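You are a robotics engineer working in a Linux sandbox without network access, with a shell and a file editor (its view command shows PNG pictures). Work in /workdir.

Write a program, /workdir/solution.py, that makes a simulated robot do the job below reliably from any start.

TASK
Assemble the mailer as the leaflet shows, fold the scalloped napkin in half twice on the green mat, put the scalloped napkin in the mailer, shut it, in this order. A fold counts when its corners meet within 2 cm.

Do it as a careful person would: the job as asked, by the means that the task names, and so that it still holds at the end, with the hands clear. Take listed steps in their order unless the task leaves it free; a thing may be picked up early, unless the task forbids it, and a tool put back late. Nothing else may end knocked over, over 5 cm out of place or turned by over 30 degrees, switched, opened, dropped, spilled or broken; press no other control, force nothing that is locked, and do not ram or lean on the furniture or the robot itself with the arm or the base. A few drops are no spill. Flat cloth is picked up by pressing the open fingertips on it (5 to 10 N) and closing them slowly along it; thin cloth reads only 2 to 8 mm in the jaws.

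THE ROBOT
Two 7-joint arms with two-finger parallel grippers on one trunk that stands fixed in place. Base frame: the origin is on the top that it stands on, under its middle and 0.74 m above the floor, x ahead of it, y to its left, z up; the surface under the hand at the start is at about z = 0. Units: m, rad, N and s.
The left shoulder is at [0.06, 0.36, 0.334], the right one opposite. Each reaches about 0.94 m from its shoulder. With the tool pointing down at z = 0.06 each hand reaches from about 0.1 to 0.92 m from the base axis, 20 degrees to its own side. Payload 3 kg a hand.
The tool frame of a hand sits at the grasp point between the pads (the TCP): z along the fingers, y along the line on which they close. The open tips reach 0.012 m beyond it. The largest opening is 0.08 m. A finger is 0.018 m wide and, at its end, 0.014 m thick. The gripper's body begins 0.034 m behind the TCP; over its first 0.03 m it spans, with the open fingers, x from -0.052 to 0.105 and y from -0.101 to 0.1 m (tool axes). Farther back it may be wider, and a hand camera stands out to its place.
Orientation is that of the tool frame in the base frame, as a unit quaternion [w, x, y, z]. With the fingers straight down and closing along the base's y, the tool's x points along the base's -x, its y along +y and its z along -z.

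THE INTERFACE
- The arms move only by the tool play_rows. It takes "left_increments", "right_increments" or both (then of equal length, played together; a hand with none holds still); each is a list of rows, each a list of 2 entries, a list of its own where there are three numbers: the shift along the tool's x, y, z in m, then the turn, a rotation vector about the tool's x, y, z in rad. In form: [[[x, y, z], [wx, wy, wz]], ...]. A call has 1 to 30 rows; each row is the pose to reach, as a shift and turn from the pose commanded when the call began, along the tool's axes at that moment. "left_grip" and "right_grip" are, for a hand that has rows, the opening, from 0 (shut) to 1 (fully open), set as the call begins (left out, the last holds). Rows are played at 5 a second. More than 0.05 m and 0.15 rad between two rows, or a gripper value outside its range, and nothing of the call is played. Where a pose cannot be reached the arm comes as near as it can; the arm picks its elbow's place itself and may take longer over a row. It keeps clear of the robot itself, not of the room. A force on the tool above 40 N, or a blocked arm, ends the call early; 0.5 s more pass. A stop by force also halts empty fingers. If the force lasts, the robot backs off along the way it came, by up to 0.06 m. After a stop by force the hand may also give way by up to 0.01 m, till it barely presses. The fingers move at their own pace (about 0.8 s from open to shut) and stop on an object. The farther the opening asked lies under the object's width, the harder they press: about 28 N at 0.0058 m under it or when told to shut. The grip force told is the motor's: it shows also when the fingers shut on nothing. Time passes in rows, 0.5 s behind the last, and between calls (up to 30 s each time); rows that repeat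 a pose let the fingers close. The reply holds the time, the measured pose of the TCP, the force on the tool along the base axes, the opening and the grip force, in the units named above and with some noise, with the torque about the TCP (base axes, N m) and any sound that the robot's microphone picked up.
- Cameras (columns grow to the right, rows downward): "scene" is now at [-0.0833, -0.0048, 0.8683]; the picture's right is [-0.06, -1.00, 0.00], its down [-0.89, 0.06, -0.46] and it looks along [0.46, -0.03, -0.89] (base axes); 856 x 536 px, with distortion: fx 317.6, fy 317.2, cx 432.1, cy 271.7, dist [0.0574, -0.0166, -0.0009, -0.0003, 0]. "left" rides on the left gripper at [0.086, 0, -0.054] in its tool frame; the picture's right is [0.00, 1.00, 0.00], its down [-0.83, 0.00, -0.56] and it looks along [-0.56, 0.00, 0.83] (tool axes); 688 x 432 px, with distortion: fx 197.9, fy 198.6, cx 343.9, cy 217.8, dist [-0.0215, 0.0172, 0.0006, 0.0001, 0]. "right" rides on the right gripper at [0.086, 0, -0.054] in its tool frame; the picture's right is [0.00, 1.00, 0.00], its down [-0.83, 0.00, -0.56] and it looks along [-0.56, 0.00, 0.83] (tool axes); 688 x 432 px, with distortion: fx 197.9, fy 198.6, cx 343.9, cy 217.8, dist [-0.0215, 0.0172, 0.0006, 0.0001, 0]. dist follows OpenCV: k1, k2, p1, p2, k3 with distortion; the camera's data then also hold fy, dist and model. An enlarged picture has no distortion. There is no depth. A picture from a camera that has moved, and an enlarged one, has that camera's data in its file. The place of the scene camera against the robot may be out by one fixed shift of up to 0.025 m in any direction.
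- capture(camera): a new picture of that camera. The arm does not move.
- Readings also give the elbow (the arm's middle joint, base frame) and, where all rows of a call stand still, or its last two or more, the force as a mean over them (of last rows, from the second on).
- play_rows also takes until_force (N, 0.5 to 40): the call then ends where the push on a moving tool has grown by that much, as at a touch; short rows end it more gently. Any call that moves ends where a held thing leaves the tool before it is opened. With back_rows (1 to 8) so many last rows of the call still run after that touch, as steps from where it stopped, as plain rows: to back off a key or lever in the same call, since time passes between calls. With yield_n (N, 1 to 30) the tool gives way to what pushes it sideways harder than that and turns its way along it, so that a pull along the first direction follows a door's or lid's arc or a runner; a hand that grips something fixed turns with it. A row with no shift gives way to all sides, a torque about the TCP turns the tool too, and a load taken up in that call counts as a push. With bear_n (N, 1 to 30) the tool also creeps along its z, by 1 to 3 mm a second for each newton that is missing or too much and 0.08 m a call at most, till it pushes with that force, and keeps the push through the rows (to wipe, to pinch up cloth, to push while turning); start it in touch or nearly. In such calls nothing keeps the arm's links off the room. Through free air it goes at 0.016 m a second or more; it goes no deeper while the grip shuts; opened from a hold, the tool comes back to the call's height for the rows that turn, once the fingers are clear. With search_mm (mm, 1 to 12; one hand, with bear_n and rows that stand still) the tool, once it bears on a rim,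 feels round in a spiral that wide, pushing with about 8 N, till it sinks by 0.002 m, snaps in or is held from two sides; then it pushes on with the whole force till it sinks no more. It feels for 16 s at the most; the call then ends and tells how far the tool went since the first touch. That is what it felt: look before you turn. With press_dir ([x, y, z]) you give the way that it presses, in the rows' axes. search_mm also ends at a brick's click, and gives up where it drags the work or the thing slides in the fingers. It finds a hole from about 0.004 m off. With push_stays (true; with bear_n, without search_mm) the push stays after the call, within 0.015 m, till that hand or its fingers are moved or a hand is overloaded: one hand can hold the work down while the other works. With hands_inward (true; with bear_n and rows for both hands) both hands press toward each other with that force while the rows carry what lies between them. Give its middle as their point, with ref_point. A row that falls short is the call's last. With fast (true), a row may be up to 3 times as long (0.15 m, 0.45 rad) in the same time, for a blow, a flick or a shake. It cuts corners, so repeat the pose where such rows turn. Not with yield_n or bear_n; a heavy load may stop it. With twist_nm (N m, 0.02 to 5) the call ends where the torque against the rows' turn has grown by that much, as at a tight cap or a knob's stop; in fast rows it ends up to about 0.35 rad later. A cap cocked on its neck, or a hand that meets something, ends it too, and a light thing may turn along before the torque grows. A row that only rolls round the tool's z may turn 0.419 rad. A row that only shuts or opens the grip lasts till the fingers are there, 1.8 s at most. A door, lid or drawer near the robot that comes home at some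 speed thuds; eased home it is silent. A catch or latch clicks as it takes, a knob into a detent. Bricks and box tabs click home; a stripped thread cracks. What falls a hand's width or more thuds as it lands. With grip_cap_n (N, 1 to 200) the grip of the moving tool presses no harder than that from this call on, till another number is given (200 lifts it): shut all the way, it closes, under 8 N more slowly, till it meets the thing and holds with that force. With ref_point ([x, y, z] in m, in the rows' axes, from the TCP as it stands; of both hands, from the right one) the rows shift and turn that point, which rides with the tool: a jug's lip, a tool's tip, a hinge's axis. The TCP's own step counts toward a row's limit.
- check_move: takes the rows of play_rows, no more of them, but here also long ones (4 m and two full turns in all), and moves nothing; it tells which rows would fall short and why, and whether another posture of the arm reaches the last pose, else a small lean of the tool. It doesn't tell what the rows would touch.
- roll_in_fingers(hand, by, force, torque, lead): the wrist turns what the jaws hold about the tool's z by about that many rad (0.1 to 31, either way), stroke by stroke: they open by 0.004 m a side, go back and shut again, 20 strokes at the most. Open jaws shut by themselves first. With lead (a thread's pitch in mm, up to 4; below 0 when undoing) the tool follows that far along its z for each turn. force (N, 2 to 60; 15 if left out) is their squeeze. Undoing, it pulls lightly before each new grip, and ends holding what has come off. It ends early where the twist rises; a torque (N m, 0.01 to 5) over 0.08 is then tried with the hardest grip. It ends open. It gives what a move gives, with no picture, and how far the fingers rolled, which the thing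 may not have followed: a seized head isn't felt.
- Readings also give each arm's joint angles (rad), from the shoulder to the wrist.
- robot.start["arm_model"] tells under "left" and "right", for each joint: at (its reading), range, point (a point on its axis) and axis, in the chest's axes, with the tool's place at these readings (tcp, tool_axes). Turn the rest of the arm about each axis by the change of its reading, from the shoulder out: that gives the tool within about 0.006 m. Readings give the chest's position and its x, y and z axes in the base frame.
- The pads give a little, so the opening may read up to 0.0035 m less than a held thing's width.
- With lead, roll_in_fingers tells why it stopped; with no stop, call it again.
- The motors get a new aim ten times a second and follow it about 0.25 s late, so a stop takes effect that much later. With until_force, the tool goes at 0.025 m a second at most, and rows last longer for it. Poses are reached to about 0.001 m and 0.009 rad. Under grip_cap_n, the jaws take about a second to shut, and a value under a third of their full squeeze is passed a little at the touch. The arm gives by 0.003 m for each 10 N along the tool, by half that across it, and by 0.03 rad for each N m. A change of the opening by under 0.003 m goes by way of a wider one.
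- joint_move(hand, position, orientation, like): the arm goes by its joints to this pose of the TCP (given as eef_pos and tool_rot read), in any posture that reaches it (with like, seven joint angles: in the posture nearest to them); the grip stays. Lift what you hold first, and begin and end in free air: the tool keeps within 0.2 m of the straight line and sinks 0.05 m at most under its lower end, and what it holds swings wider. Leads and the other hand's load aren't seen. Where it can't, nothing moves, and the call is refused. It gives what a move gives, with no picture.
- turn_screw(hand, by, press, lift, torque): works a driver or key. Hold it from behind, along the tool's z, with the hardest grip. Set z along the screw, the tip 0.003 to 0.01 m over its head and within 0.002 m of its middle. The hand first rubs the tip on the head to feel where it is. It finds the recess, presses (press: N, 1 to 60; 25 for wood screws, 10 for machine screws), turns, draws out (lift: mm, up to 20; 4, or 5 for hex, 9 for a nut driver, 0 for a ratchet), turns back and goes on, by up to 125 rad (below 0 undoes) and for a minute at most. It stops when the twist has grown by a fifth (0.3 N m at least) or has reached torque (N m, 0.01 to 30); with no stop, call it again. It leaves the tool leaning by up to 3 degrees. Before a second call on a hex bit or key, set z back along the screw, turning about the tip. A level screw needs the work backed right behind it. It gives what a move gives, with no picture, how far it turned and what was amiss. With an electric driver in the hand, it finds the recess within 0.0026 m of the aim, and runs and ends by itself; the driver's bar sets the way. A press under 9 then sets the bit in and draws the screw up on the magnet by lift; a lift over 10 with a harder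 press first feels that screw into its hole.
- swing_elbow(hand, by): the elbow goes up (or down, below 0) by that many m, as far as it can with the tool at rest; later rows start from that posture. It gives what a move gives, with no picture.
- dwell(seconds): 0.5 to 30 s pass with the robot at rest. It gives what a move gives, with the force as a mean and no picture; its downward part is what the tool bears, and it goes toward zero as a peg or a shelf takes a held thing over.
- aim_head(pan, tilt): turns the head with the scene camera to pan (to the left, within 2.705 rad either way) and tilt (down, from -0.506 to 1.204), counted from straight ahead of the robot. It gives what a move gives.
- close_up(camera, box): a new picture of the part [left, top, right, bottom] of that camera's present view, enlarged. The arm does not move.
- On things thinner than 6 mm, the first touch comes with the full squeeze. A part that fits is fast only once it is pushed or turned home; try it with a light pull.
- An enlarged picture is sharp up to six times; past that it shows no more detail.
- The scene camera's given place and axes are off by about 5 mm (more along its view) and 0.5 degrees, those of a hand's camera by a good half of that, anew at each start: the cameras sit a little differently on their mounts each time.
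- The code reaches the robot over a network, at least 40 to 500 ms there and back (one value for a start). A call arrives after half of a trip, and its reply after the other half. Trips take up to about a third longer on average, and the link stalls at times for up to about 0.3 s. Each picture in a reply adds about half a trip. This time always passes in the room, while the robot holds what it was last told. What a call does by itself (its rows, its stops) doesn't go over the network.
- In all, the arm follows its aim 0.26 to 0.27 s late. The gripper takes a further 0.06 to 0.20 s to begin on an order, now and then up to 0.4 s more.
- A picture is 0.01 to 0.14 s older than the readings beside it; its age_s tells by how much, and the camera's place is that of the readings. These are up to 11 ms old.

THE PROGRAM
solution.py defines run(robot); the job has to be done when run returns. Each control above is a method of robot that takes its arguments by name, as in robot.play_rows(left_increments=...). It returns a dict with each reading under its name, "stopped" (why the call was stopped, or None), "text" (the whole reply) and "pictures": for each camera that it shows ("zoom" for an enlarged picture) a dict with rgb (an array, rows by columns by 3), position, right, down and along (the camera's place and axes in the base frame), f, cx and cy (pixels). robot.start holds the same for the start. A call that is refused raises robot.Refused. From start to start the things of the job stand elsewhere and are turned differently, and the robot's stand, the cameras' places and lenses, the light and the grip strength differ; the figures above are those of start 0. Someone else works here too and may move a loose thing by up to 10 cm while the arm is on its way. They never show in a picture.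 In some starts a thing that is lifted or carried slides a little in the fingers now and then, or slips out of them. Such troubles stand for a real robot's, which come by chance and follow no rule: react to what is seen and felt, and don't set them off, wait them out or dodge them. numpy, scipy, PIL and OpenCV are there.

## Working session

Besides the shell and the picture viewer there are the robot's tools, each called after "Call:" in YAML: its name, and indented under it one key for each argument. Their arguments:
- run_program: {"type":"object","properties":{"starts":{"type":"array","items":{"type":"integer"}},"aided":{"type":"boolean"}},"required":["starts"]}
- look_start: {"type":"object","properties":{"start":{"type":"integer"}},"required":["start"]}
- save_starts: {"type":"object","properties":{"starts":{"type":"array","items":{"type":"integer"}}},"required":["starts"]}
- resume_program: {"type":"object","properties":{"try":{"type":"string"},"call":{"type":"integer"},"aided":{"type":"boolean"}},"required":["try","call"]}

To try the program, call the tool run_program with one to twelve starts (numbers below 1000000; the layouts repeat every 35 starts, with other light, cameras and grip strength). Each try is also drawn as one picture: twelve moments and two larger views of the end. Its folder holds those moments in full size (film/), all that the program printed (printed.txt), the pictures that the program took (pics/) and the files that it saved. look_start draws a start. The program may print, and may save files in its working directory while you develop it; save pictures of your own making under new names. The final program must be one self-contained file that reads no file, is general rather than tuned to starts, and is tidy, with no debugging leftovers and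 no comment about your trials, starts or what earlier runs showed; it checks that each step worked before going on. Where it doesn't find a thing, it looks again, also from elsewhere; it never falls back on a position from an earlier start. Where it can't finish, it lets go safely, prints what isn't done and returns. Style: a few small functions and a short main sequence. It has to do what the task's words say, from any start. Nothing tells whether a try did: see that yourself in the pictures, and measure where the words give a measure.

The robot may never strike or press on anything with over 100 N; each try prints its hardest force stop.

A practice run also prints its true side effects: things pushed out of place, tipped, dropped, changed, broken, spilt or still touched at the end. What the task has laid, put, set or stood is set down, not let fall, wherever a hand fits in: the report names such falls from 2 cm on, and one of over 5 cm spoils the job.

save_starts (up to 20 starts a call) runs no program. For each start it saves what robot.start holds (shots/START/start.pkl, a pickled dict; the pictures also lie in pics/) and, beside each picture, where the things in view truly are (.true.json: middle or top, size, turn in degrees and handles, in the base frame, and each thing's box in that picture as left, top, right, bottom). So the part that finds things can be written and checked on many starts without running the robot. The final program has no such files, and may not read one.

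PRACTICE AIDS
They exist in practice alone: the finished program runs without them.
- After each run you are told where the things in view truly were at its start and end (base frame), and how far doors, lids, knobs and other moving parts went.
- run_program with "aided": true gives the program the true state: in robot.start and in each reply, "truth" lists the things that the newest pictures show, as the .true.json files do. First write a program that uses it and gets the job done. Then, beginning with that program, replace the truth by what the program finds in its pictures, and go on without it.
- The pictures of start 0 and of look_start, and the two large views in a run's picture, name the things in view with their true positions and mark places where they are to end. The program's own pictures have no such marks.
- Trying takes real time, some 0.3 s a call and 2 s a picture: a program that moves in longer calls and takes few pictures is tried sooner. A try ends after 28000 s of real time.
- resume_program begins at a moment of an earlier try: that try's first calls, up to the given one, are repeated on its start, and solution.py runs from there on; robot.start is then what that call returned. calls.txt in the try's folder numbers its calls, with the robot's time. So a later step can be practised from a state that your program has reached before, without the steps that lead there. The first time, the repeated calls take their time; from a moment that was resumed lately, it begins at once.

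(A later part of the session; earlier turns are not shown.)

Call:
run_program:
  starts: [140,141,142,145,147,148,149,150,152,155,162,166]
  aided: true

```text
start 140: the program ran to its end; ended at 1040 s after 661 calls; force stops 0; side effects: none; picture: runs/073_start140/film.png
truly, at the start (base frame, m): mailer middle [0.413, -0.335, 0.002], turned 133.0 degrees; scalloped napkin middle [0.366, 0.079, 0.003], its own corners [[0.237, 0.201, 0.004], [0.243, -0.044, 0.004], [0.49, -0.039, 0.004], [0.484, 0.205, 0.004]], 100% lying open; green mat top [0.37, 0.08, 0.003], turned -90.0 degrees; mailer inside top [0.41, -0.338, 0.003], turned 133.0 degrees; mailer leaflet middle [0.647, 0.063, 0.133], turned -90.0 degrees; mailer left outer wall middle [0.497, -0.425, 0.002], turned to 0.0 degrees (shut 90.0, open 0.0); mailer left wall top middle [0.515, -0.445, 0.002], turned to 0.0 degrees (shut 90.0, open 0.0); mailer left back ear middle [0.425, -0.507, 0.002], turned to 0.0 degrees (shut 90.0, open 0.0); mailer left inner wall middle [0.534, -0.464, 0.002], turned to 0.0 degrees (shut 90.0, open 0.0); mailer back wall middle [0.332, -0.41, 0.002], turned to -0.0 degrees (shut 90.0, open 0.0); mailer left front ear middle [0.584, -0.358, 0.002], turned to -0.0 degrees (shut 90.0, open 0.0); mailer left lid wing middle [0.32, -0.565, 0.002], turned to 0.0 degrees (shut 90.0, open 0.0); mailer right front ear middle [0.402, -0.163, 0.002], turned to -0.0 degrees (shut 90.0, open 0.0); mailer front wall middle [0.494, -0.26, 0.002], turned to 0.0 degrees (shut 90.0, open 0.0); mailer lid middle [0.253, -0.485, 0.002], turned to 0.0 degrees (shut 90.0, open 0.0); mailer right outer wall middle [0.33, -0.245, 0.002], turned to 0.0 degrees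 (shut 90.0, open 0.0)
truly, at the end (base frame, m): mailer middle [0.403, -0.24, 0.002], turned -79.0 degrees; green mat top [0.37, 0.08, 0.003], turned -90.0 degrees; mailer inside top [0.407, -0.239, 0.003], turned -79.0 degrees; round seal middle [0.437, 0.375, 0.05], turned -90.0 degrees; mailer right wall top middle [0.422, -0.333, 0.05], turned to 80.0 degrees (shut 90.0, open 0.0); seal block middle [0.465, 0.375, 0.025], turned -90.0 degrees; mailer right front ear middle [0.373, -0.343, 0.028], turned to 89.8 degrees (shut 90.0, open 0.0); mailer right outer wall middle [0.422, -0.336, 0.026], turned to 89.5 degrees (shut 90.0, open 0.0); mailer right lid wing middle [0.418, -0.326, 0.03], turned to 88.6 degrees (shut 90.0, open 0.0); mailer right inner wall middle [0.421, -0.329, 0.027], turned to 99.0 degrees (shut 90.0, open 0.0); teal hemmed napkin middle [0.294, 0.386, 0.002], its own corners [[0.229, 0.443, 0.001], [0.228, 0.438, 0.002], [0.233, 0.439, 0.003], [0.234, 0.441, 0.003]], 27% lying open; mailer lid middle [0.406, -0.239, 0.048], turned to 92.1 degrees (shut 90.0, open 0.0); purple hemmed napkin middle [0.454, 0.531, 0.002], its own corners [[0.391, 0.591, 0.001], [0.39, 0.585, 0.002], [0.395, 0.586, 0.003], [0.396, 0.588, 0.003]], 27% lying open; mailer tuck flap middle [0.322, -0.256, 0.026], turned to 86.8 degrees (shut 90.0, open 0.0); mailer front wall middle [0.316, -0.257, 0.025], turned to 84.9 degrees (shut 90.0, open 0.0); green hemmed napkin middle [0.289, 0.546, 0.002], its own corners [[0.231, 0.61, 0.001], [0.229, 0.604, 0.002], [0.234, 0.605, 0.003], [0.235, 0.607, 0.003]], 27% lying open
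truly, parts that move: mailer left outer wall turns from 90 (shut) to 0 (open) degrees: 0 at the start, 0 to 93.8 on the way, 89.5 at the end; mailer left wall top turns from 90 (shut) to 0 (open) degrees: 0 at the start, 0 to 98.8 on the way, 79.6 at the end; mailer left back ear turns from 90 (shut) to 0 (open) degrees: 0 at the start, -1 to 160.7 on the way, 89.7 at the end; mailer left inner wall turns from 90 (shut) to 0 (open) degrees: 0 at the start, 0 to 110.2 on the way, 99.4 at the end; mailer back wall turns from 90 (shut) to 0 (open) degrees: -0 at the start, -0 to 137.7 on the way, 89 at the end; mailer left front ear turns from 90 (shut) to 0 (open) degrees: -0 at the start, -0 to 156.4 on the way, 89.8 at the end; mailer left lid wing turns from 90 (shut) to 0 (open) degrees: 0 at the start, 0 to 104.6 on the way, 88.6 at the end; mailer right front ear turns from 90 (shut) to 0 (open) degrees: -0 at the start, -0 to 157.7 on the way, 89.8 at the end
mat err [1. 1.] leaflet [-16.   9.] skew [19.363 -3.919  4.894] 28s
raise_front_[71] raise_back_w[109] crease_back_[153] fold_ears[195] fold_ears[238] close_side[263] close_side[301] fold_wing[338] fold_wing[367] fold_tuck[390] 
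#420 size[249,247] spread[2,2] lag-1 yaw2  span 349 c0 rw1.9 lw2.0 #461 size[121,250] spread[2,4] lag-3 yaw1  span 248 c0 rw2.7 #484 R [[97,-107,29],[71,-114,4],[104,-128,4],[103,-121,10]] span 37
#504 size[128,130] spread[2,-2] lag-3 yaw1 [[-5,1],[-36,8],[-5,-6],[-4,1]] span 35 #506 size[128,131] spread[2,-1] lag-2 yaw0 [[-5,1],[-36,8],[-5,-6],[-4,1]] span 35 c0 rw3.0 white 0.63 of 1.00 #537 packed [[176,-482,13],[175,-481,4],[168,-491,6],[177,-483,7]] span 14
MISS shut_lid[556,601]  1039s
stops

start 141: the program ran to its end; ended at 1074 s after 590 calls; force stops 0; side effects: none; picture: runs/073_start141/film.png
truly, at the start (base frame, m): mailer middle [0.314, -0.428, 0.002], turned 114.0 degrees; scalloped napkin middle [0.366, 0.029, 0.003], its own corners [[0.238, 0.151, 0.004], [0.244, -0.094, 0.004], [0.49, -0.089, 0.004], [0.484, 0.155, 0.004]], 100% lying open; green mat top [0.37, 0.03, 0.003], turned -90.0 degrees; mailer inside top [0.31, -0.429, 0.003], turned 114.0 degrees; mailer leaflet middle [0.628, 0.073, 0.133], turned -91.0 degrees; mailer left front ear middle [0.468, -0.507, 0.002], turned to -0.0 degrees (shut 90.0, open 0.0); mailer front wall middle [0.415, -0.384, 0.002], turned to 0.0 degrees (shut 90.0, open 0.0); mailer left outer wall middle [0.363, -0.54, 0.002], turned to 0.0 degrees (shut 90.0, open 0.0); mailer left wall top middle [0.374, -0.565, 0.002], turned to 0.0 degrees (shut 90.0, open 0.0); mailer left inner wall middle [0.385, -0.59, 0.002], turned to 0.0 degrees (shut 90.0, open 0.0); mailer right front ear middle [0.361, -0.261, 0.002], turned to -0.0 degrees (shut 90.0, open 0.0); mailer left back ear middle [0.267, -0.594, 0.002], turned to 0.0 degrees (shut 90.0, open 0.0); mailer back wall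 middle [0.213, -0.472, 0.002], turned to -0.0 degrees (shut 90.0, open 0.0); mailer right outer wall middle [0.265, -0.316, 0.002], turned to 0.0 degrees (shut 90.0, open 0.0); mailer right wall top middle [0.254, -0.29, 0.002], turned to 0.0 degrees (shut 90.0, open 0.0); mailer right inner wall middle [0.243, -0.266, 0.002], turned to 0.0 degrees (shut 90.0, open 0.0)
truly, at the end (base frame, m): mailer middle [0.373, -0.269, 0.002], turned -80.0 degrees; green mat top [0.37, 0.03, 0.003], turned -90.0 degrees; mailer right wall top middle [0.389, -0.363, 0.05], turned to 79.5 degrees (shut 90.0, open 0.0); mailer right lid wing middle [0.383, -0.356, 0.03], turned to 88.6 degrees (shut 90.0, open 0.0); mailer right inner wall middle [0.388, -0.359, 0.027], turned to 99.5 degrees (shut 90.0, open 0.0); mailer right outer wall middle [0.389, -0.366, 0.026], turned to 89.5 degrees (shut 90.0, open 0.0); mailer lid middle [0.373, -0.269, 0.048], turned to 90.4 degrees (shut 90.0, open 0.0); mailer back wall middle [0.458, -0.255, 0.026], turned to 90.9 degrees (shut 90.0, open 0.0); mailer right front ear middle [0.34, -0.371, 0.028], turned to 89.9 degrees (shut 90.0, open 0.0); round seal middle [0.437, 0.325, 0.05], turned -90.0 degrees; mailer left wall top middle [0.357, -0.175, 0.05], turned to 79.3 degrees (shut 90.0, open 0.0); mailer tuck flap middle [0.29, -0.283, 0.025], turned to 88.8 degrees (shut 90.0, open 0.0); mailer front wall middle [0.285, -0.284, 0.025], turned to 84.9 degrees (shut 90.0, open 0.0); mailer left lid wing middle [0.354, -0.184, 0.03], turned to 88.6 degrees (shut 90.0, open 0.0); mailer left inner wall middle [0.357, -0.179, 0.027], turned to 99.7 degrees (shut 90.0, open 0.0); seal block middle [0.465, 0.325, 0.025], turned -90.0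 degrees
truly, parts that move: mailer left front ear turns from 90 (shut) to 0 (open) degrees: -0 at the start, -0 to 157.9 on the way, 89.9 at the end; mailer front wall turns from 90 (shut) to 0 (open) degrees: 0 at the start, -0.1 to 103 on the way, 84.9 at the end; mailer left outer wall turns from 90 (shut) to 0 (open) degrees: 0 at the start, 0 to 94.1 on the way, 89.5 at the end; mailer left wall top turns from 90 (shut) to 0 (open) degrees: 0 at the start, -0.2 to 98.5 on the way, 79.3 at the end; mailer left inner wall turns from 90 (shut) to 0 (open) degrees: 0 at the start, 0 to 110.6 on the way, 99.7 at the end; mailer right front ear turns from 90 (shut) to 0 (open) degrees: -0 at the start, -0 to 157.5 on the way, 89.9 at the end; mailer left back ear turns from 90 (shut) to 0 (open) degrees: 0 at the start, -1.8 to 159.9 on the way, 89.7 at the end; mailer back wall turns from 90 (shut) to 0 (open) degrees: -0 at the start, -0 to 135.7 on the way, 90.9 at the end
mat err [ 1. -1.] leaflet [3. 5.] skew [-24.091  17.252   9.281] 36s
raise_front_[59] raise_back_w[105] crease_back_[138] fold_ears[172] fold_ears[210] close_side[228] close_side[268] fold_wing[299] fold_wing[342] fold_tuck[359] 
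#398 size[250,248] spread[3,3] lag-1 yaw2  span 348 c0 rw1.9 lw1.8 #436 size[126,249] spread[2,4] lag4 yaw0  span 245 c0 rw2.7 #459 R [[101,-103,27],[99,-121,4],[103,-126,5],[94,-125,14]] span 32
#477 size[122,138] spread[11,11] lag10 yaw-8 [[-1,11],[-3,4],[2,0],[-7,-2]] span 14 #479 size[122,139] spread[11,12] lag10 yaw-8 [[-1,11],[-3,4],[2,0],[-7,-2]] span 14 c1 rw3.4 white 0.57 of 1.00 #512 packed [[148,-507,7],[121,-518,4],[127,-522,4],[128,-517,6]] span 29
shut_lid[536]  1072s
stops

start 142: the program ran to its end; ended at 1078 s after 597 calls; force stops 0; side effects: none; picture: runs/073_start142/film.png
truly, at the start (base frame, m): mailer middle [0.329, -0.228, 0.002], turned 70.0 degrees; scalloped napkin middle [0.366, 0.179, 0.003], its own corners [[0.237, 0.301, 0.004], [0.243, 0.056, 0.004], [0.49, 0.061, 0.004], [0.484, 0.305, 0.004]], 100% lying open; green mat top [0.37, 0.18, 0.003], turned -90.0 degrees; mailer inside top [0.325, -0.227, 0.003], turned 70.0 degrees; mailer leaflet middle [0.628, 0.223, 0.133], turned -88.0 degrees; mailer right front ear middle [0.478, -0.14, 0.002], turned to -0.0 degrees (shut 90.0, open 0.0); mailer front wall middle [0.433, -0.266, 0.002], turned to 0.0 degrees (shut 90.0, open 0.0); mailer right outer wall middle [0.371, -0.113, 0.002], turned to 0.0 degrees (shut 90.0, open 0.0); mailer right wall top middle [0.381, -0.087, 0.002], turned to 0.0 degrees (shut 90.0, open 0.0); mailer right inner wall middle [0.39, -0.062, 0.002], turned to 0.0 degrees (shut 90.0, open 0.0); mailer left front ear middle [0.385, -0.391, 0.002], turned to -0.0 degrees (shut 90.0, open 0.0); round seal middle [0.437, 0.475, 0.05], turned -90.0 degrees; seal block middle [0.465, 0.475, 0.025], turned -90.0 degrees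; mailer left outer wall middle [0.287, -0.343, 0.002], turned to 0.0 degrees (shut 90.0, open 0.0); mailer left wall top middle [0.277, -0.369, 0.002], turned to 0.0 degrees (shut 90.0, open 0.0); mailer right back ear middle [0.273, -0.065, 0.002], turned to 0.0 degrees (shut 90.0, open 0.0)
truly, at the end (base frame, m): mailer middle [0.369, -0.138, 0.002], turned -82.0 degrees; green mat top [0.37, 0.18, 0.003], turned -90.0 degrees; mailer inside top [0.373, -0.138, 0.003], turned -82.0 degrees; round seal middle [0.437, 0.475, 0.05], turned -90.0 degrees; mailer right wall top middle [0.383, -0.232, 0.05], turned to 80.7 degrees (shut 90.0, open 0.0); seal block middle [0.465, 0.475, 0.025], turned -90.0 degrees; mailer right outer wall middle [0.384, -0.236, 0.026], turned to 89.5 degrees (shut 90.0, open 0.0); mailer right lid wing middle [0.378, -0.225, 0.03], turned to 88.6 degrees (shut 90.0, open 0.0); mailer right inner wall middle [0.383, -0.229, 0.027], turned to 98.3 degrees (shut 90.0, open 0.0); mailer right front ear middle [0.334, -0.239, 0.028], turned to 89.9 degrees (shut 90.0, open 0.0); teal hemmed napkin middle [0.294, 0.486, 0.002], its own corners [[0.229, 0.543, 0.001], [0.228, 0.538, 0.002], [0.233, 0.539, 0.003], [0.234, 0.541, 0.003]], 27% lying open; mailer lid middle [0.37, -0.138, 0.047], turned to 89.9 degrees (shut 90.0, open 0.0); purple hemmed napkin middle [0.454, 0.631, 0.002], its own corners [[0.391, 0.691, 0.001], [0.39, 0.685, 0.002], [0.395, 0.686, 0.003], [0.395, 0.688, 0.003]], 27% lying open; green hemmed napkin middle [0.289, 0.646, 0.002], its own corners [[0.231, 0.71, 0.001], [0.229, 0.704, 0.002], [0.234, 0.705, 0.003], [0.235, 0.707, 0.003]], 27% lying open; mailer back wall middle [0.454, -0.126, 0.026], turned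 to 91.5 degrees (shut 90.0, open 0.0); mailer tuck flap middle [0.286, -0.151, 0.025], turned to 89.4 degrees (shut 90.0, open 0.0)
truly, parts that move: mailer right front ear turns from 90 (shut) to 0 (open) degrees: -0 at the start, -0 to 155.3 on the way, 89.9 at the end; mailer front wall turns from 90 (shut) to 0 (open) degrees: 0 at the start, 0 to 95.2 on the way, 84.9 at the end; mailer right outer wall turns from 90 (shut) to 0 (open) degrees: 0 at the start, -0.1 to 91.4 on the way, 89.5 at the end; mailer right wall top turns from 90 (shut) to 0 (open) degrees: 0 at the start, -0.2 to 98.7 on the way, 80.7 at the end; mailer right inner wall turns from 90 (shut) to 0 (open) degrees: 0 at the start, 0 to 109.1 on the way, 98.3 at the end; mailer left front ear turns from 90 (shut) to 0 (open) degrees: -0 at the start, -0 to 157.7 on the way, 89.9 at the end; mailer left outer wall turns from 90 (shut) to 0 (open) degrees: 0 at the start, 0 to 94.4 on the way, 89.5 at the end; mailer left wall top turns from 90 (shut) to 0 (open) degrees: 0 at the start, 0 to 98.8 on the way, 80.6 at the end
mat err [1. 1.] leaflet [3. 5.] skew [17.549 -6.458  6.719] 31s
raise_front_[60] raise_back_w[98] crease_back_[145] fold_ears[187] fold_ears[229] close_side[253] close_side[300] fold_wing[334] fold_wing[364] fold_tuck[381] 
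#410 size[249,247] spread[3,2] lag0 yaw1  span 349 c0 rw1.5 lw1.6 #447 size[124,249] spread[2,4] lag2 yaw0  span 244 c2 rw3.2 #471 R [[101,-124,19],[101,-122,4],[102,-126,5],[100,-131,16]] span 15
#490 size[130,138] spread[4,11] lag9 yaw-8 [[-4,3],[-5,13],[-5,8],[-7,1]] span 12 #492 size[132,140] spread[5,11] lag11 yaw-9 [[-1,5],[-3,15],[-2,10],[-4,3]] span 12 c0 rw6.1 white 0.61 of 1.00 #523 packed [[193,-541,10],[181,-540,4],[181,-539,5],[179,-544,9]] span 14
shut_lid[547]  1077s
stops

start 145: the program ran to its end; ended at 1072 s after 635 calls; force stops 0; side effects: none; picture: runs/073_start145/film.png
truly, at the start (base frame, m): mailer middle [0.286, -0.244, 0.002], turned -179.0 degrees; scalloped napkin middle [0.366, 0.129, 0.003], its own corners [[0.238, 0.25, 0.004], [0.243, 0.006, 0.004], [0.49, 0.01, 0.004], [0.484, 0.255, 0.004]], 100% lying open; green mat top [0.37, 0.13, 0.003], turned -90.0 degrees; mailer inside top [0.286, -0.248, 0.003], turned -179.0 degrees; mailer leaflet middle [0.64, 0.131, 0.133], turned -88.0 degrees; mailer left back ear middle [0.422, -0.35, 0.002], turned to 0.0 degrees (shut 90.0, open 0.0); mailer left inner wall middle [0.463, -0.24, 0.002], turned to 0.0 degrees (shut 90.0, open 0.0); mailer left wall top middle [0.436, -0.24, 0.002], turned to 0.0 degrees (shut 90.0, open 0.0); mailer left lid wing middle [0.396, -0.466, 0.002], turned to 0.0 degrees (shut 90.0, open 0.0); mailer left outer wall middle [0.409, -0.241, 0.002], turned to 0.0 degrees (shut 90.0, open 0.0); round seal middle [0.437, 0.425, 0.05], turned -90.0 degrees; seal block middle [0.465, 0.425, 0.025], turned -90.0 degrees; mailer left front ear middle [0.417, -0.132, 0.002], turned to -0.0 degrees (shut 90.0, open 0.0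); mailer back wall middle [0.289, -0.355, 0.002], turned to -0.0 degrees (shut 90.0, open 0.0); mailer lid middle [0.291, -0.463, 0.002], turned to 0.0 degrees (shut 90.0, open 0.0)
truly, at the end (base frame, m): mailer middle [0.368, -0.193, 0.002], turned -79.0 degrees; scalloped napkin middle [0.352, -0.196, 0.008], its own corners [[0.428, -0.231, 0.007], [0.419, -0.242, 0.004], [0.42, -0.241, 0.005], [0.423, -0.236, 0.006]], 25% lying open; green mat top [0.37, 0.13, 0.003], turned -90.0 degrees; round seal middle [0.437, 0.425, 0.05], turned -90.0 degrees; mailer right wall top middle [0.386, -0.287, 0.05], turned to 80.5 degrees (shut 90.0, open 0.0); seal block middle [0.465, 0.425, 0.025], turned -90.0 degrees; mailer right lid wing middle [0.383, -0.28, 0.042], turned to 88.1 degrees (shut 90.0, open 0.0); mailer right outer wall middle [0.386, -0.29, 0.026], turned to 89.5 degrees (shut 90.0, open 0.0); mailer right inner wall middle [0.385, -0.283, 0.027], turned to 98.6 degrees (shut 90.0, open 0.0); mailer right back ear middle [0.435, -0.278, 0.028], turned to 89.6 degrees (shut 90.0, open 0.0); mailer right front ear middle [0.337, -0.296, 0.028], turned to 89.8 degrees (shut 90.0, open 0.0); teal hemmed napkin middle [0.295, 0.435, 0.002], its own corners [[0.229, 0.493, 0.001], [0.228, 0.488, 0.002], [0.233, 0.488, 0.003], [0.234, 0.491, 0.003]], 27% lying open; mailer lid middle [0.374, -0.192, 0.059], turned to 88.4 degrees (shut 90.0, open 0.0); mailer tuck flap middle [0.279, -0.21, 0.053], turned to 57.0 degrees (shut 90.0, open 0.0); purple hemmed napkin middle [0.455, 0.58, 0.002], its own corners [[0.391, 0.641, 0.001], [0.39, 0.635, 0.002], [0.395, 0.636, 0.003], [0.396, 0.638, 0.003]], 27% lying open; green hemmed napkin middle [0.29, 0.596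, 0.002], its own corners [[0.231, 0.66, 0.001], [0.229, 0.654, 0.002], [0.234, 0.655, 0.003], [0.235, 0.657, 0.003]], 27% lying open
truly, parts that move: mailer left back ear turns from 90 (shut) to 0 (open) degrees: 0 at the start, -1 to 158.8 on the way, 89.6 at the end; mailer left inner wall turns from 90 (shut) to 0 (open) degrees: 0 at the start, 0 to 110 on the way, 99.6 at the end; mailer left wall top turns from 90 (shut) to 0 (open) degrees: 0 at the start, 0 to 98.8 on the way, 79.4 at the end; mailer left lid wing turns from 90 (shut) to 0 (open) degrees: 0 at the start, -0.3 to 105.1 on the way, 88.1 at the end; mailer left outer wall turns from 90 (shut) to 0 (open) degrees: 0 at the start, 0 to 93.9 on the way, 89.5 at the end; mailer left front ear turns from 90 (shut) to 0 (open) degrees: -0 at the start, -0 to 156.8 on the way, 89.7 at the end; mailer back wall turns from 90 (shut) to 0 (open) degrees: -0 at the start, -0 to 135 on the way, 85 at the end; mailer lid turns from 90 (shut) to 0 (open) degrees: 0 at the start, -0.8 to 88.4 on the way, 88.4 at the end
mat err [1. 1.] leaflet [-9.  3.] skew [-11.224   4.253   3.949] 29s
raise_front_[51] raise_back_w[90] crease_back_[133] fold_ears[175] fold_ears[217] close_side[242] close_side[287] fold_wing[318] fold_wing[347] fold_tuck[370] 
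#411 size[249,248] spread[1,1] lag-2 yaw2  span 348 c0 rw1.4 lw1.8 #451 size[122,248] spread[1,3] lag5 yaw-1  span 245 c0 rw2.6 #474 R [[100,-129,7],[91,-131,4],[94,-135,5],[96,-135,7]] span 10
#491 size[131,126] spread[1,5] lag6 yaw-4 [[0,1],[-12,-4],[-10,-8],[-7,-8]] span 14 #493 size[131,128] spread[1,8] lag8 yaw-5 [[0,1],[-12,-5],[-10,-8],[-7,-8]] span 14 c0 rw3.3 white 0.60 of 1.00 #529 packed [[115,-429,7],[102,-439,4],[106,-438,5],[109,-434,6]] span 17
shut the lid: the tuck would not go in
shut_lid[553] 
FAILED the lid is not tucked in
stops #52 hold_down:1

start 147: the program ran to its end; ended at 1175 s after 670 calls; force stops 4, the hardest at 46 N; side effects: none; picture: runs/073_start147/film.png
truly, at the start (base frame, m): mailer middle [0.352, -0.278, 0.002], turned 118.0 degrees; scalloped napkin middle [0.316, 0.129, 0.003], its own corners [[0.188, 0.25, 0.004], [0.193, 0.006, 0.004], [0.44, 0.01, 0.004], [0.434, 0.255, 0.004]], 100% lying open; green mat top [0.32, 0.13, 0.003], turned -90.0 degrees; mailer inside top [0.348, -0.28, 0.003], turned 118.0 degrees; mailer leaflet middle [0.582, 0.168, 0.133], turned -88.0 degrees; mailer left front ear middle [0.511, -0.345, 0.002], turned to -0.0 degrees (shut 90.0, open 0.0); mailer left outer wall middle [0.409, -0.386, 0.002], turned to 0.0 degrees (shut 90.0, open 0.0); mailer left wall top middle [0.422, -0.41, 0.002], turned to 0.0 degrees (shut 90.0, open 0.0); mailer front wall middle [0.449, -0.226, 0.002], turned to 0.0 degrees (shut 90.0, open 0.0); mailer left inner wall middle [0.435, -0.434, 0.002], turned to 0.0 degrees (shut 90.0, open 0.0); mailer left back ear middle [0.318, -0.447, 0.002], turned to 0.0 degrees (shut 90.0, open 0.0); mailer back wall middle [0.254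, -0.33, 0.002], turned to -0.0 degrees (shut 90.0, open 0.0); mailer right outer wall middle [0.294, -0.17, 0.002], turned to 0.0 degrees (shut 90.0, open 0.0); mailer right front ear middle [0.386, -0.108, 0.002], turned to -0.0 degrees (shut 90.0, open 0.0); mailer right wall top middle [0.282, -0.146, 0.002], turned to 0.0 degrees (shut 90.0, open 0.0); mailer right inner wall middle [0.269, -0.122, 0.002], turned to 0.0 degrees (shut 90.0, open 0.0)
truly, at the end (base frame, m): mailer middle [0.365, -0.162, 0.002], turned -81.0 degrees; green mat top [0.32, 0.13, 0.003], turned -90.0 degrees; mailer inside top [0.369, -0.161, 0.003], turned -81.0 degrees; round seal middle [0.387, 0.425, 0.05], turned -90.0 degrees; seal block middle [0.415, 0.425, 0.025], turned -90.0 degrees; mailer right wall top middle [0.381, -0.256, 0.05], turned to 80.4 degrees (shut 90.0, open 0.0); mailer right outer wall middle [0.382, -0.259, 0.026], turned to 89.5 degrees (shut 90.0, open 0.0); mailer right lid wing middle [0.376, -0.249, 0.031], turned to 88.6 degrees (shut 90.0, open 0.0); mailer right inner wall middle [0.38, -0.252, 0.027], turned to 98.6 degrees (shut 90.0, open 0.0); mailer right front ear middle [0.332, -0.264, 0.028], turned to 89.9 degrees (shut 90.0, open 0.0); teal hemmed napkin middle [0.245, 0.435, 0.002], its own corners [[0.179, 0.493, 0.001], [0.178, 0.488, 0.002], [0.183, 0.488, 0.003], [0.184, 0.491, 0.003]], 27% lying open; purple hemmed napkin middle [0.405, 0.58, 0.002], its own corners [[0.341, 0.641, 0.001], [0.34, 0.635, 0.002], [0.345, 0.636, 0.003], [0.346, 0.638, 0.003]], 27% lying open; mailer lid middle [0.367, -0.162, 0.048], turned to 91.2 degrees (shut 90.0, open 0.0); mailer leaflet middle [0.582, 0.168, 0.133], turned -88.0 degrees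; green hemmed napkin middle [0.24, 0.596, 0.002], its own corners [[0.181, 0.66, 0.001], [0.179, 0.654, 0.002], [0.184, 0.655, 0.003], [0.185, 0.657, 0.003]], 27% lying open; mailer back wall middle [0.451, -0.148, 0.026], turned to 89.7 degrees (shut 90.0, open 0.0)
truly, parts that move: mailer left front ear turns from 90 (shut) to 0 (open) degrees: -0 at the start, -0 to 157.8 on the way, 89.8 at the end; mailer left outer wall turns from 90 (shut) to 0 (open) degrees: 0 at the start, 0 to 94.7 on the way, 89.5 at the end; mailer left wall top turns from 90 (shut) to 0 (open) degrees: 0 at the start, 0 to 97.9 on the way, 79.9 at the end; mailer front wall turns from 90 (shut) to 0 (open) degrees: 0 at the start, -0.1 to 103.1 on the way, 84.9 at the end; mailer left inner wall turns from 90 (shut) to 0 (open) degrees: 0 at the start, -2.2 to 109.6 on the way, 99.2 at the end; mailer left back ear turns from 90 (shut) to 0 (open) degrees: 0 at the start, 0 to 161.2 on the way, 89.7 at the end; mailer back wall turns from 90 (shut) to 0 (open) degrees: -0 at the start, -0 to 131.9 on the way, 89.7 at the end; mailer right outer wall turns from 90 (shut) to 0 (open) degrees: 0 at the start, -0.4 to 91.4 on the way, 89.5 at the end
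mat err [ 1. -1.] leaflet [-1.  4.] skew [-11.313  -6.586  13.912] 32s
raise_front_[57] raise_back_w[97] crease_back_[140] fold_ears[182] fold_ears[224] close the side walls: a move was stopped: stopped in row 5 (left hand): the force on the tool passed its limit at 42 N (the readings are from after the stop); the commanded pose is now the measured one
close_side[249,279] close_side[333] fold_wing[371] fold_wing[400] fold_tuck[417] 
#458 size[248,246] spread[2,1] lag-1 yaw2  span 348 c0 rw1.8 lw1.8 #504 size[124,245] spread[1,1] lag0 yaw0  span 245 c1 rw2.9 #528 R [[103,-132,11],[99,-126,4],[100,-130,5],[103,-136,11]] span 13
#547 size[130,135] spread[2,6] lag8 yaw-4 [[0,2],[-3,10],[-2,5],[1,0]] span 11 #549 size[130,132] spread[2,6] lag5 yaw-2 [[-2,-2],[-6,7],[-5,2],[-2,-4]] span 11 c0 rw2.8 white 0.62 of 1.00 #585 packed [[178,-526,8],[171,-525,4],[173,-526,5],[178,-529,6]] span 8
MISS shut_lid[609]  1174s
stops #66 walk_edge_up:17 #267 close_side:32 #268 close_side:32 #300 close_side:33

start 148: the program ran to its end; ended at 1017 s after 635 calls; force stops 0; side effects: none; picture: runs/073_start148/film.png
truly, at the start (base frame, m): mailer middle [0.394, -0.209, 0.002], turned 87.0 degrees; scalloped napkin middle [0.366, 0.229, 0.003], its own corners [[0.238, 0.35, 0.004], [0.243, 0.106, 0.004], [0.49, 0.11, 0.004], [0.484, 0.355, 0.004]], 100% lying open; green mat top [0.37, 0.23, 0.003], turned -90.0 degrees; mailer inside top [0.39, -0.209, 0.003], turned 87.0 degrees; mailer leaflet middle [0.631, 0.242, 0.133], turned -88.0 degrees; mailer front wall middle [0.504, -0.215, 0.002], turned to 0.0 degrees (shut 90.0, open 0.0); mailer left front ear middle [0.496, -0.349, 0.002], turned to -0.0 degrees (shut 90.0, open 0.0); mailer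 right front ear middle [0.511, -0.081, 0.002], turned to -0.0 degrees (shut 90.0, open 0.0); mailer left outer wall middle [0.388, -0.332, 0.002], turned to 0.0 degrees (shut 90.0, open 0.0); mailer left wall top middle [0.386, -0.359, 0.002], turned to 0.0 degrees (shut 90.0, open 0.0); mailer left inner wall middle [0.385, -0.386, 0.002], turned to 0.0 degrees (shut 90.0, open 0.0); mailer right outer wall middle [0.401, -0.087, 0.002], turned to 0.0 degrees (shut 90.0, open 0.0); mailer right wall top middle [0.402, -0.06, 0.002], turned to 0.0 degrees (shut 90.0, open 0.0); mailer right inner wall middle [0.404, -0.033, 0.002], turned to 0.0 degrees (shut 90.0, open 0.0); mailer back wall middle [0.284, -0.203, 0.002], turned to -0.0 degrees (shut 90.0, open 0.0); mailer left back ear middle [0.278, -0.337, 0.002], turned to 0.0 degrees (shut 90.0, open 0.0)
truly, at the end (base frame, m): mailer middle [0.405, -0.151, 0.002], turned -81.0 degrees; green mat top [0.37, 0.23, 0.003], turned -90.0 degrees; mailer inside top [0.409, -0.151, 0.003], turned -81.0 degrees; round seal middle [0.437, 0.525, 0.05], turned -90.0 degrees; mailer right wall top middle [0.42, -0.245, 0.05], turned to 79.1 degrees (shut 90.0, open 0.0); mailer right lid wing middle [0.416, -0.238, 0.03], turned to 88.6 degrees (shut 90.0, open 0.0); mailer right outer wall middle [0.421, -0.248, 0.026], turned to 89.5 degrees (shut 90.0, open 0.0); mailer right inner wall middle [0.42, -0.241, 0.027], turned to 99.9 degrees (shut 90.0, open 0.0); mailer right front ear middle [0.371, -0.253, 0.028], turned to 89.8 degrees (shut 90.0, open 0.0); seal block middle [0.465, 0.525, 0.025], turned -90.0 degrees; mailer lid middle [0.407, -0.151, 0.048], turned to 91.8 degrees (shut 90.0, open 0.0);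 teal hemmed napkin middle [0.295, 0.535, 0.002], its own corners [[0.229, 0.593, 0.001], [0.228, 0.588, 0.002], [0.233, 0.588, 0.003], [0.234, 0.591, 0.003]], 27% lying open; mailer tuck flap middle [0.323, -0.165, 0.026], turned to 87.2 degrees (shut 90.0, open 0.0); mailer front wall middle [0.317, -0.166, 0.025], turned to 84.9 degrees (shut 90.0, open 0.0); mailer back wall middle [0.49, -0.137, 0.026], turned to 89.4 degrees (shut 90.0, open 0.0); purple hemmed napkin middle [0.455, 0.68, 0.002], its own corners [[0.391, 0.741, 0.001], [0.39, 0.735, 0.002], [0.395, 0.736, 0.003], [0.396, 0.738, 0.003]], 27% lying open
truly, parts that move: mailer front wall turns from 90 (shut) to 0 (open) degrees: 0 at the start, -0.1 to 100.9 on the way, 84.9 at the end; mailer left front ear turns from 90 (shut) to 0 (open) degrees: -0 at the start, -0 to 155.5 on the way, 89.8 at the end; mailer right front ear turns from 90 (shut) to 0 (open) degrees: -0 at the start, -0 to 158.4 on the way, 89.8 at the end; mailer left outer wall turns from 90 (shut) to 0 (open) degrees: 0 at the start, 0 to 93.8 on the way, 89.5 at the end; mailer left wall top turns from 90 (shut) to 0 (open) degrees: 0 at the start, 0 to 98.6 on the way, 79.5 at the end; mailer left inner wall turns from 90 (shut) to 0 (open) degrees: 0 at the start, 0 to 109.6 on the way, 99.5 at the end; mailer right outer wall turns from 90 (shut) to 0 (open) degrees: 0 at the start, -1 to 91.3 on the way, 89.5 at the end; mailer right wall top turns from 90 (shut) to 0 (open) degrees: 0 at the start, -0.3 to 93.7 on the way, 79.1 at the end
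mat err [3. 1.] leaflet [2. 6.] skew [-27.228  -7.61    7.054] 27s
raise_front_[58] raise_back_w[96] crease_back_[143] fold_ears[185] fold_ears[228] close_side[253] close_side[298] fold_wing[336] fold_wing[366] fold_tuck[389] 
#427 size[248,245] spread[1,1] lag0 yaw1  span 348 c0 rw1.8 lw1.7 #469 size[120,253] spread[1,5] lag1 yaw-2  span 250 c1 lw2.9 #492 R [[93,-128,18],[96,-127,4],[90,-134,5],[90,-131,11]] span 15
#510 size[125,129] spread[1,0] lag-0 yaw-5 [[-2,1],[-1,6],[-6,-1],[-5,1]] span 9 #515 size[126,129] spread[1,-2] lag-0 yaw-4 [[-1,0],[0,6],[-5,-2],[-4,0]] span 9 c0 rw3.0 white 0.61 of 1.00 #550 packed [[132,-470,8],[132,-474,4],[126,-473,5],[128,-469,6]] span 7
MISS shut_lid[574]  1017s
stops

start 149: the program ran to its end; ended at 977 s after 614 calls; force stops 0; side effects: none; picture: runs/073_start149/film.png
truly, at the start (base frame, m): mailer middle [0.337, -0.364, 0.002], turned 120.0 degrees; scalloped napkin middle [0.316, 0.129, 0.003], its own corners [[0.187, 0.251, 0.004], [0.193, 0.006, 0.004], [0.44, 0.011, 0.004], [0.434, 0.255, 0.004]], 100% lying open; green mat top [0.32, 0.13, 0.003], turned -90.0 degrees; mailer inside top [0.333, -0.366, 0.003], turned 120.0 degrees; mailer leaflet middle [0.588, 0.126, 0.133], turned -91.0 degrees; mailer left front ear middle [0.498, -0.427, 0.002], turned to -0.0 degrees (shut 90.0, open 0.0); mailer front wall middle [0.433, -0.31, 0.002], turned to 0.0 degrees (shut 90.0, open 0.0); mailer left outer wall middle [0.397, -0.471, 0.002], turned to 0.0 degrees (shut 90.0, open 0.0); mailer left wall top middle [0.411, -0.495, 0.002], turned to 0.0 degrees (shut 90.0, open 0.0); mailer left inner wall middle [0.424, -0.518, 0.002], turned to 0.0 degrees (shut 90.0, open 0.0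); mailer left back ear middle [0.308, -0.534, 0.002], turned to 0.0 degrees (shut 90.0, open 0.0); mailer right front ear middle [0.366, -0.194, 0.002], turned to -0.0 degrees (shut 90.0, open 0.0); mailer back wall middle [0.24, -0.419, 0.002], turned to -0.0 degrees (shut 90.0, open 0.0); mailer right outer wall middle [0.276, -0.258, 0.002], turned to 0.0 degrees (shut 90.0, open 0.0)
truly, at the end (base frame, m): mailer middle [0.338, -0.225, 0.002], turned -90.0 degrees; green mat top [0.32, 0.13, 0.003], turned -90.0 degrees; mailer inside top [0.342, -0.225, 0.003], turned -90.0 degrees; round seal middle [0.387, 0.425, 0.05], turned -90.0 degrees; seal block middle [0.415, 0.425, 0.025], turned -90.0 degrees; mailer right wall top middle [0.338, -0.321, 0.05], turned to 80.0 degrees (shut 90.0, open 0.0); mailer right outer wall middle [0.338, -0.324, 0.026], turned to 89.5 degrees (shut 90.0, open 0.0); mailer right lid wing middle [0.335, -0.313, 0.03], turned to 88.6 degrees (shut 90.0, open 0.0); mailer right inner wall middle [0.338, -0.317, 0.027], turned to 99.0 degrees (shut 90.0, open 0.0); mailer right front ear middle [0.288, -0.32, 0.028], turned to 89.8 degrees (shut 90.0, open 0.0); mailer lid middle [0.34, -0.225, 0.047], turned to 92.0 degrees (shut 90.0, open 0.0); teal hemmed napkin middle [0.244, 0.436, 0.002], its own corners [[0.179, 0.493, 0.001], [0.178, 0.488, 0.002], [0.183, 0.489, 0.003], [0.184, 0.491, 0.003]], 27% lying open; mailer back wall middle [0.425, -0.226, 0.026], turned to 89.4 degrees (shut 90.0, open 0.0); purple hemmed napkin middle [0.404, 0.581, 0.002], its own corners [[0.341, 0.641, 0.001], [0.34, 0.635, 0.002], [0.345, 0.636, 0.003], [0.345, 0.638, 0.003]], 27% lying open; mailer tuck flap middle [0.255, -0.225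, 0.025], turned to 87.0 degrees (shut 90.0, open 0.0); mailer front wall middle [0.25, -0.225, 0.025], turned to 84.9 degrees (shut 90.0, open 0.0)
truly, parts that move: mailer left front ear turns from 90 (shut) to 0 (open) degrees: -0 at the start, -0 to 156.2 on the way, 89.8 at the end; mailer front wall turns from 90 (shut) to 0 (open) degrees: 0 at the start, 0 to 103.5 on the way, 84.9 at the end; mailer left outer wall turns from 90 (shut) to 0 (open) degrees: 0 at the start, 0 to 93.4 on the way, 89.5 at the end; mailer left wall top turns from 90 (shut) to 0 (open) degrees: 0 at the start, 0 to 98.8 on the way, 79.9 at the end; mailer left inner wall turns from 90 (shut) to 0 (open) degrees: 0 at the start, 0 to 109 on the way, 99.1 at the end; mailer left back ear turns from 90 (shut) to 0 (open) degrees: 0 at the start, 0 to 158.7 on the way, 89.7 at the end; mailer right front ear turns from 90 (shut) to 0 (open) degrees: -0 at the start, -0 to 154.1 on the way, 89.8 at the end; mailer back wall turns from 90 (shut) to 0 (open) degrees: -0 at the start, -0 to 131.9 on the way, 89.4 at the end
mat err [5. 1.] leaflet [-3.  6.] skew [-2.712 24.803 -3.6  ] 28s
raise_front_[56] raise_back_w[94] crease_back_[137] fold_ears[182] fold_ears[224] close_side[250] close_side[300] fold_wing[334] fold_wing[363] fold_tuck[387] 
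#428 size[250,248] spread[3,2] lag-3 yaw2  span 349 c0 rw1.5 lw1.8 #465 size[127,248] spread[2,2] lag2 yaw-1  span 245 c1 rw2.8 #488 R [[102,-137,15],[98,-128,4],[100,-130,5],[102,-142,9]] span 15
#506 size[130,134] spread[3,4] lag5 yaw-4 [[2,5],[-5,15],[-2,12],[1,0]] span 16 #508 size[130,136] spread[4,7] lag7 yaw-5 [[2,5],[-5,15],[-3,12],[1,0]] span 16 c0 rw3.6 white 0.62 of 1.00 #540 packed [[159,-604,20],[160,-597,4],[160,-597,5],[158,-605,19]] span 17
shut_lid[564]  977s
stops

start 150: the program ran to its end; ended at 966 s after 589 calls; force stops 0; side effects: none; picture: runs/073_start150/film.png
truly, at the start (base frame, m): mailer middle [0.39, -0.248, 0.002], turned 137.0 degrees; scalloped napkin middle [0.366, 0.179, 0.003], its own corners [[0.238, 0.3, 0.004], [0.243, 0.056, 0.004], [0.49, 0.06, 0.004], [0.484, 0.305, 0.004]], 100% lying open; green mat top [0.37, 0.18, 0.003], turned -90.0 degrees; mailer inside top [0.388, -0.251, 0.003], turned 137.0 degrees; mailer left wall top middle [0.499, -0.351, 0.002], turned to 0.0 degrees (shut 90.0, open 0.0); mailer left outer wall middle [0.479, -0.333, 0.002], turned to 0.0 degrees (shut 90.0, open 0.0); mailer left inner wall middle [0.519, -0.37, 0.002], turned to 0.0 degrees (shut 90.0, open 0.0); mailer leaflet middle [0.634, 0.227, 0.133], turned -87.0 degrees; mailer left front ear middle [0.563, -0.261, 0.002], turned to -0.0 degrees (shut 90.0, open 0.0); mailer left back ear middle [0.412, -0.42, 0.002], turned to 0.0 degrees (shut 90.0, open 0.0); mailer front wall middle [0.466, -0.168, 0.002], turned to 0.0 degrees (shut 90.0, open 0.0); mailer back wall middle [0.314, -0.329, 0.002], turned to -0.0 degrees (shut 90.0, open 0.0); mailer right outer wall middle [0.301, -0.164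, 0.002], turned to 0.0 degrees (shut 90.0, open 0.0); mailer left lid wing middle [0.312, -0.484, 0.002], turned to 0.0 degrees (shut 90.0, open 0.0); mailer right front ear middle [0.368, -0.077, 0.002], turned to -0.0 degrees (shut 90.0, open 0.0); mailer right wall top middle [0.281, -0.145, 0.002], turned to 0.0 degrees (shut 90.0, open 0.0)
truly, at the end (base frame, m): mailer middle [0.371, -0.14, 0.002], turned -82.0 degrees; green mat top [0.37, 0.18, 0.003], turned -90.0 degrees; mailer inside top [0.375, -0.139, 0.003], turned -82.0 degrees; round seal middle [0.437, 0.475, 0.05], turned -90.0 degrees; mailer right wall top middle [0.384, -0.234, 0.05], turned to 79.7 degrees (shut 90.0, open 0.0); seal block middle [0.465, 0.475, 0.025], turned -90.0 degrees; mailer right outer wall middle [0.385, -0.237, 0.026], turned to 89.5 degrees (shut 90.0, open 0.0); mailer right lid wing middle [0.379, -0.227, 0.031], turned to 88.6 degrees (shut 90.0, open 0.0); mailer right inner wall middle [0.384, -0.23, 0.027], turned to 99.4 degrees (shut 90.0, open 0.0); teal hemmed napkin middle [0.295, 0.485, 0.002], its own corners [[0.229, 0.543, 0.001], [0.228, 0.538, 0.002], [0.233, 0.538, 0.003], [0.234, 0.541, 0.003]], 27% lying open; mailer right front ear middle [0.335, -0.24, 0.028], turned to 89.7 degrees (shut 90.0, open 0.0); mailer lid middle [0.372, -0.139, 0.048], turned to 89.7 degrees (shut 90.0, open 0.0); purple hemmed napkin middle [0.455, 0.63, 0.002], its own corners [[0.391, 0.691, 0.001], [0.39, 0.685, 0.002], [0.395, 0.686, 0.003], [0.396, 0.688, 0.003]], 27% lying open; green hemmed napkin middle [0.29, 0.646, 0.002], its own corners [[0.231, 0.71, 0.001], [0.229, 0.704, 0.002], [0.234, 0.705, 0.003], [0.235, 0.707, 0.003]], 27% lying open; mailer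 back wall middle [0.457, -0.128, 0.026], turned to 91.2 degrees (shut 90.0, open 0.0); mailer tuck flap middle [0.288, -0.151, 0.026], turned to 89.5 degrees (shut 90.0, open 0.0)
truly, parts that move: mailer left wall top turns from 90 (shut) to 0 (open) degrees: 0 at the start, 0 to 98.1 on the way, 81 at the end; mailer left outer wall turns from 90 (shut) to 0 (open) degrees: 0 at the start, 0 to 94.1 on the way, 89.5 at the end; mailer left inner wall turns from 90 (shut) to 0 (open) degrees: 0 at the start, 0 to 110.8 on the way, 98 at the end; mailer left front ear turns from 90 (shut) to 0 (open) degrees: -0 at the start, -0 to 159.1 on the way, 89.9 at the end; mailer left back ear turns from 90 (shut) to 0 (open) degrees: 0 at the start, -1 to 157.3 on the way, 89.7 at the end; mailer front wall turns from 90 (shut) to 0 (open) degrees: 0 at the start, 0 to 101.9 on the way, 84.9 at the end; mailer back wall turns from 90 (shut) to 0 (open) degrees: -0 at the start, -0 to 138.1 on the way, 91.2 at the end; mailer right outer wall turns from 90 (shut) to 0 (open) degrees: 0 at the start, -0.8 to 91.4 on the way, 89.5 at the end
mat err [1. 1.] leaflet [-3.  3.] skew [-18.982   4.025   4.505] 28s
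raise_front_[53] raise_back_w[91] crease_back_[137] fold_ears[179] fold_ears[221] close_side[245] close_side[293] fold_wing[323] fold_wing[353] fold_tuck[370] 
#399 size[249,246] spread[2,1] lag-1 yaw2  span 348 c0 rw1.7 lw1.7 #438 size[119,251] spread[2,13] lag14 yaw1  span 250 c0 rw2.4 #462 R [[112,-92,27],[101,-124,4],[101,-121,5],[103,-97,28]] span 41
#480 size[135,128] spread[15,-2] lag10 yaw-3 [[13,18],[2,7],[3,10],[-1,1]] span 21 #482 size[135,128] spread[16,-2] lag11 yaw-3 [[13,18],[2,7],[3,10],[-1,1]] span 21 c0 rw3.3 white 0.65 of 1.00 #515 packed [[199,-547,8],[177,-550,4],[181,-548,5],[178,-552,6]] span 23
shut_lid[539]  966s
stops

start 152: the program ran to its end; ended at 1013 s after 564 calls; force stops 0; side effects: none; picture: runs/073_start152/film.png
truly, at the start (base frame, m): mailer middle [0.408, -0.252, 0.002], turned 174.0 degrees; scalloped napkin middle [0.366, 0.179, 0.003], its own corners [[0.238, 0.3, 0.004], [0.243, 0.056, 0.004], [0.49, 0.06, 0.004], [0.484, 0.305, 0.004]], 100% lying open; green mat top [0.37, 0.18, 0.003], turned -90.0 degrees; mailer inside top [0.408, -0.256, 0.003], turned 174.0 degrees; mailer leaflet middle [0.639, 0.206, 0.133], turned -88.0 degrees; mailer left back ear middle [0.529, -0.376, 0.002], turned to 0.0 degrees (shut 90.0, open 0.0); mailer left wall top middle [0.557, -0.269, 0.002], turned to 0.0 degrees (shut 90.0, open 0.0); mailer left inner wall middle [0.584, -0.272, 0.002], turned to 0.0 degrees (shut 90.0, open 0.0); mailer left outer wall middle [0.53, -0.266, 0.002], turned to 0.0 degrees (shut 90.0, open 0.0); mailer left lid wing middle [0.487, -0.487, 0.002], turned to 0.0 degrees (shut 90.0, open 0.0); mailer back wall middle [0.396, -0.362, 0.002], turned to -0.0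 degrees (shut 90.0, open 0.0); mailer lid middle [0.384, -0.47, 0.002], turned to 0.0 degrees (shut 90.0, open 0.0); mailer left front ear middle [0.553, -0.158, 0.002], turned to -0.0 degrees (shut 90.0, open 0.0); mailer front wall middle [0.421, -0.143, 0.002], turned to 0.0 degrees (shut 90.0, open 0.0); mailer tuck flap middle [0.372, -0.575, 0.002], turned to 0.0 degrees (shut 90.0, open 0.0); mailer right back ear middle [0.263, -0.346, 0.002], turned to 0.0 degrees (shut 90.0, open 0.0)
truly, at the end (base frame, m): mailer middle [0.366, -0.143, 0.002], turned -79.0 degrees; green mat top [0.37, 0.18, 0.003], turned -90.0 degrees; mailer inside top [0.37, -0.142, 0.003], turned -79.0 degrees; round seal middle [0.437, 0.475, 0.05], turned -90.0 degrees; mailer right wall top middle [0.384, -0.236, 0.05], turned to 79.9 degrees (shut 90.0, open 0.0); seal block middle [0.465, 0.475, 0.025], turned -90.0 degrees; mailer right outer wall middle [0.384, -0.24, 0.026], turned to 89.5 degrees (shut 90.0, open 0.0); mailer right lid wing middle [0.38, -0.229, 0.03], turned to 88.6 degrees (shut 90.0, open 0.0); mailer right inner wall middle [0.383, -0.233, 0.027], turned to 99.1 degrees (shut 90.0, open 0.0); mailer right front ear middle [0.335, -0.246, 0.028], turned to 89.7 degrees (shut 90.0, open 0.0); teal hemmed napkin middle [0.295, 0.485, 0.002], its own corners [[0.229, 0.543, 0.001], [0.228, 0.538, 0.002], [0.233, 0.538, 0.003], [0.234, 0.541, 0.003]], 27% lying open; mailer lid middle [0.369, -0.142, 0.048], turned to 92.7 degrees (shut 90.0, open 0.0); purple hemmed napkin middle [0.455, 0.63, 0.002], its own corners [[0.391, 0.691, 0.001], [0.39, 0.685, 0.002], [0.395, 0.686, 0.003], [0.396, 0.688, 0.003]], 27% lying open; green hemmed napkin middle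 [0.29, 0.646, 0.002], its own corners [[0.231, 0.71, 0.001], [0.229, 0.704, 0.002], [0.234, 0.705, 0.003], [0.235, 0.707, 0.003]], 27% lying open; mailer back wall middle [0.452, -0.127, 0.026], turned to 88.4 degrees (shut 90.0, open 0.0); mailer tuck flap middle [0.285, -0.159, 0.025], turned to 86.1 degrees (shut 90.0, open 0.0)
truly, parts that move: mailer left back ear turns from 90 (shut) to 0 (open) degrees: 0 at the start, -1.1 to 159.6 on the way, 89.7 at the end; mailer left wall top turns from 90 (shut) to 0 (open) degrees: 0 at the start, 0 to 98.7 on the way, 79.9 at the end; mailer left inner wall turns from 90 (shut) to 0 (open) degrees: 0 at the start, 0 to 109.6 on the way, 99.1 at the end; mailer left outer wall turns from 90 (shut) to 0 (open) degrees: 0 at the start, 0 to 93.9 on the way, 89.5 at the end; mailer left lid wing turns from 90 (shut) to 0 (open) degrees: 0 at the start, 0 to 104.6 on the way, 88.6 at the end; mailer back wall turns from 90 (shut) to 0 (open) degrees: -0 at the start, -0 to 137.8 on the way, 88.4 at the end; mailer lid turns from 90 (shut) to 0 (open) degrees: 0 at the start, -0.7 to 92.7 on the way, 92.7 at the end; mailer left front ear turns from 90 (shut) to 0 (open) degrees: -0 at the start, -0 to 154.8 on the way, 89.7 at the end
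mat err [1. 1.] leaflet [-8.  4.] skew [-20.846  14.819  15.407] 31s
raise_front_[52] raise_back_w[90] crease_back_[120] fold_ears[155] fold_ears[190] close_side[215] close_side[259] fold_wing[297] fold_wing[331] fold_tuck[348] 
#378 size[250,247] spread[2,2] lag0 yaw2  span 348 c0 rw1.6 lw1.3 #419 size[124,250] spread[0,2] lag3 yaw1  span 245 c0 rw2.5 #442 R [[99,-120,31],[100,-123,4],[101,-127,5],[103,-131,22]] span 27
#459 size[129,134] spread[3,5] lag2 yaw-2 [[-3,0],[-6,14],[-5,10],[-1,0]] span 15 #461 size[126,136] spread[3,8] lag4 yaw-3 [[-3,0],[-6,14],[-5,10],[-1,0]] span 15 c0 rw3.2 white 0.62 of 1.00 #491 packed [[183,-485,9],[179,-480,4],[181,-479,5],[181,-486,6]] span 8
shut_lid[514]  1012s
stops

start 155: the program ran to its end; ended at 1094 s after 610 calls; force stops 0; side effects: none; picture: runs/073_start155/film.png
truly, at the start (base frame, m): mailer middle [0.433, -0.352, 0.002], turned -127.0 degrees; scalloped napkin middle [0.366, 0.079, 0.003], its own corners [[0.237, 0.201, 0.004], [0.243, -0.044, 0.004], [0.49, -0.039, 0.004], [0.484, 0.205, 0.004]], 100% lying open; green mat top [0.37, 0.08, 0.003], turned -90.0 degrees; mailer inside top [0.436, -0.354, 0.003], turned -127.0 degrees; mailer leaflet middle [0.641, 0.109, 0.133], turned -89.0 degrees; mailer right outer wall middle [0.359, -0.449, 0.002], turned to 0.0 degrees (shut 90.0, open 0.0); mailer right wall top middle [0.343, -0.471, 0.002], turned to 0.0 degrees (shut 90.0, open 0.0); mailer right inner wall middle [0.327, -0.493, 0.002], turned to 0.0 degrees (shut 90.0, open 0.0); mailer right back ear middle [0.44, -0.524, 0.002], turned to -0.0 degrees (shut 90.0, open 0.0); mailer back wall middle [0.522, -0.418, 0.002], turned to -0.0 degrees (shut 90.0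, open 0.0); mailer right front ear middle [0.265, -0.392, 0.002], turned to -0.0 degrees (shut 90.0, open 0.0); mailer front wall middle [0.345, -0.285, 0.002], turned to 0.0 degrees (shut 90.0, open 0.0); mailer left outer wall middle [0.507, -0.254, 0.002], turned to 0.0 degrees (shut 90.0, open 0.0); mailer right lid wing middle [0.55, -0.571, 0.002], turned to 0.0 degrees (shut 90.0, open 0.0); mailer left wall top middle [0.524, -0.232, 0.002], turned to 0.0 degrees (shut 90.0, open 0.0); mailer lid middle [0.608, -0.484, 0.002], turned to 0.0 degrees (shut 90.0, open 0.0)
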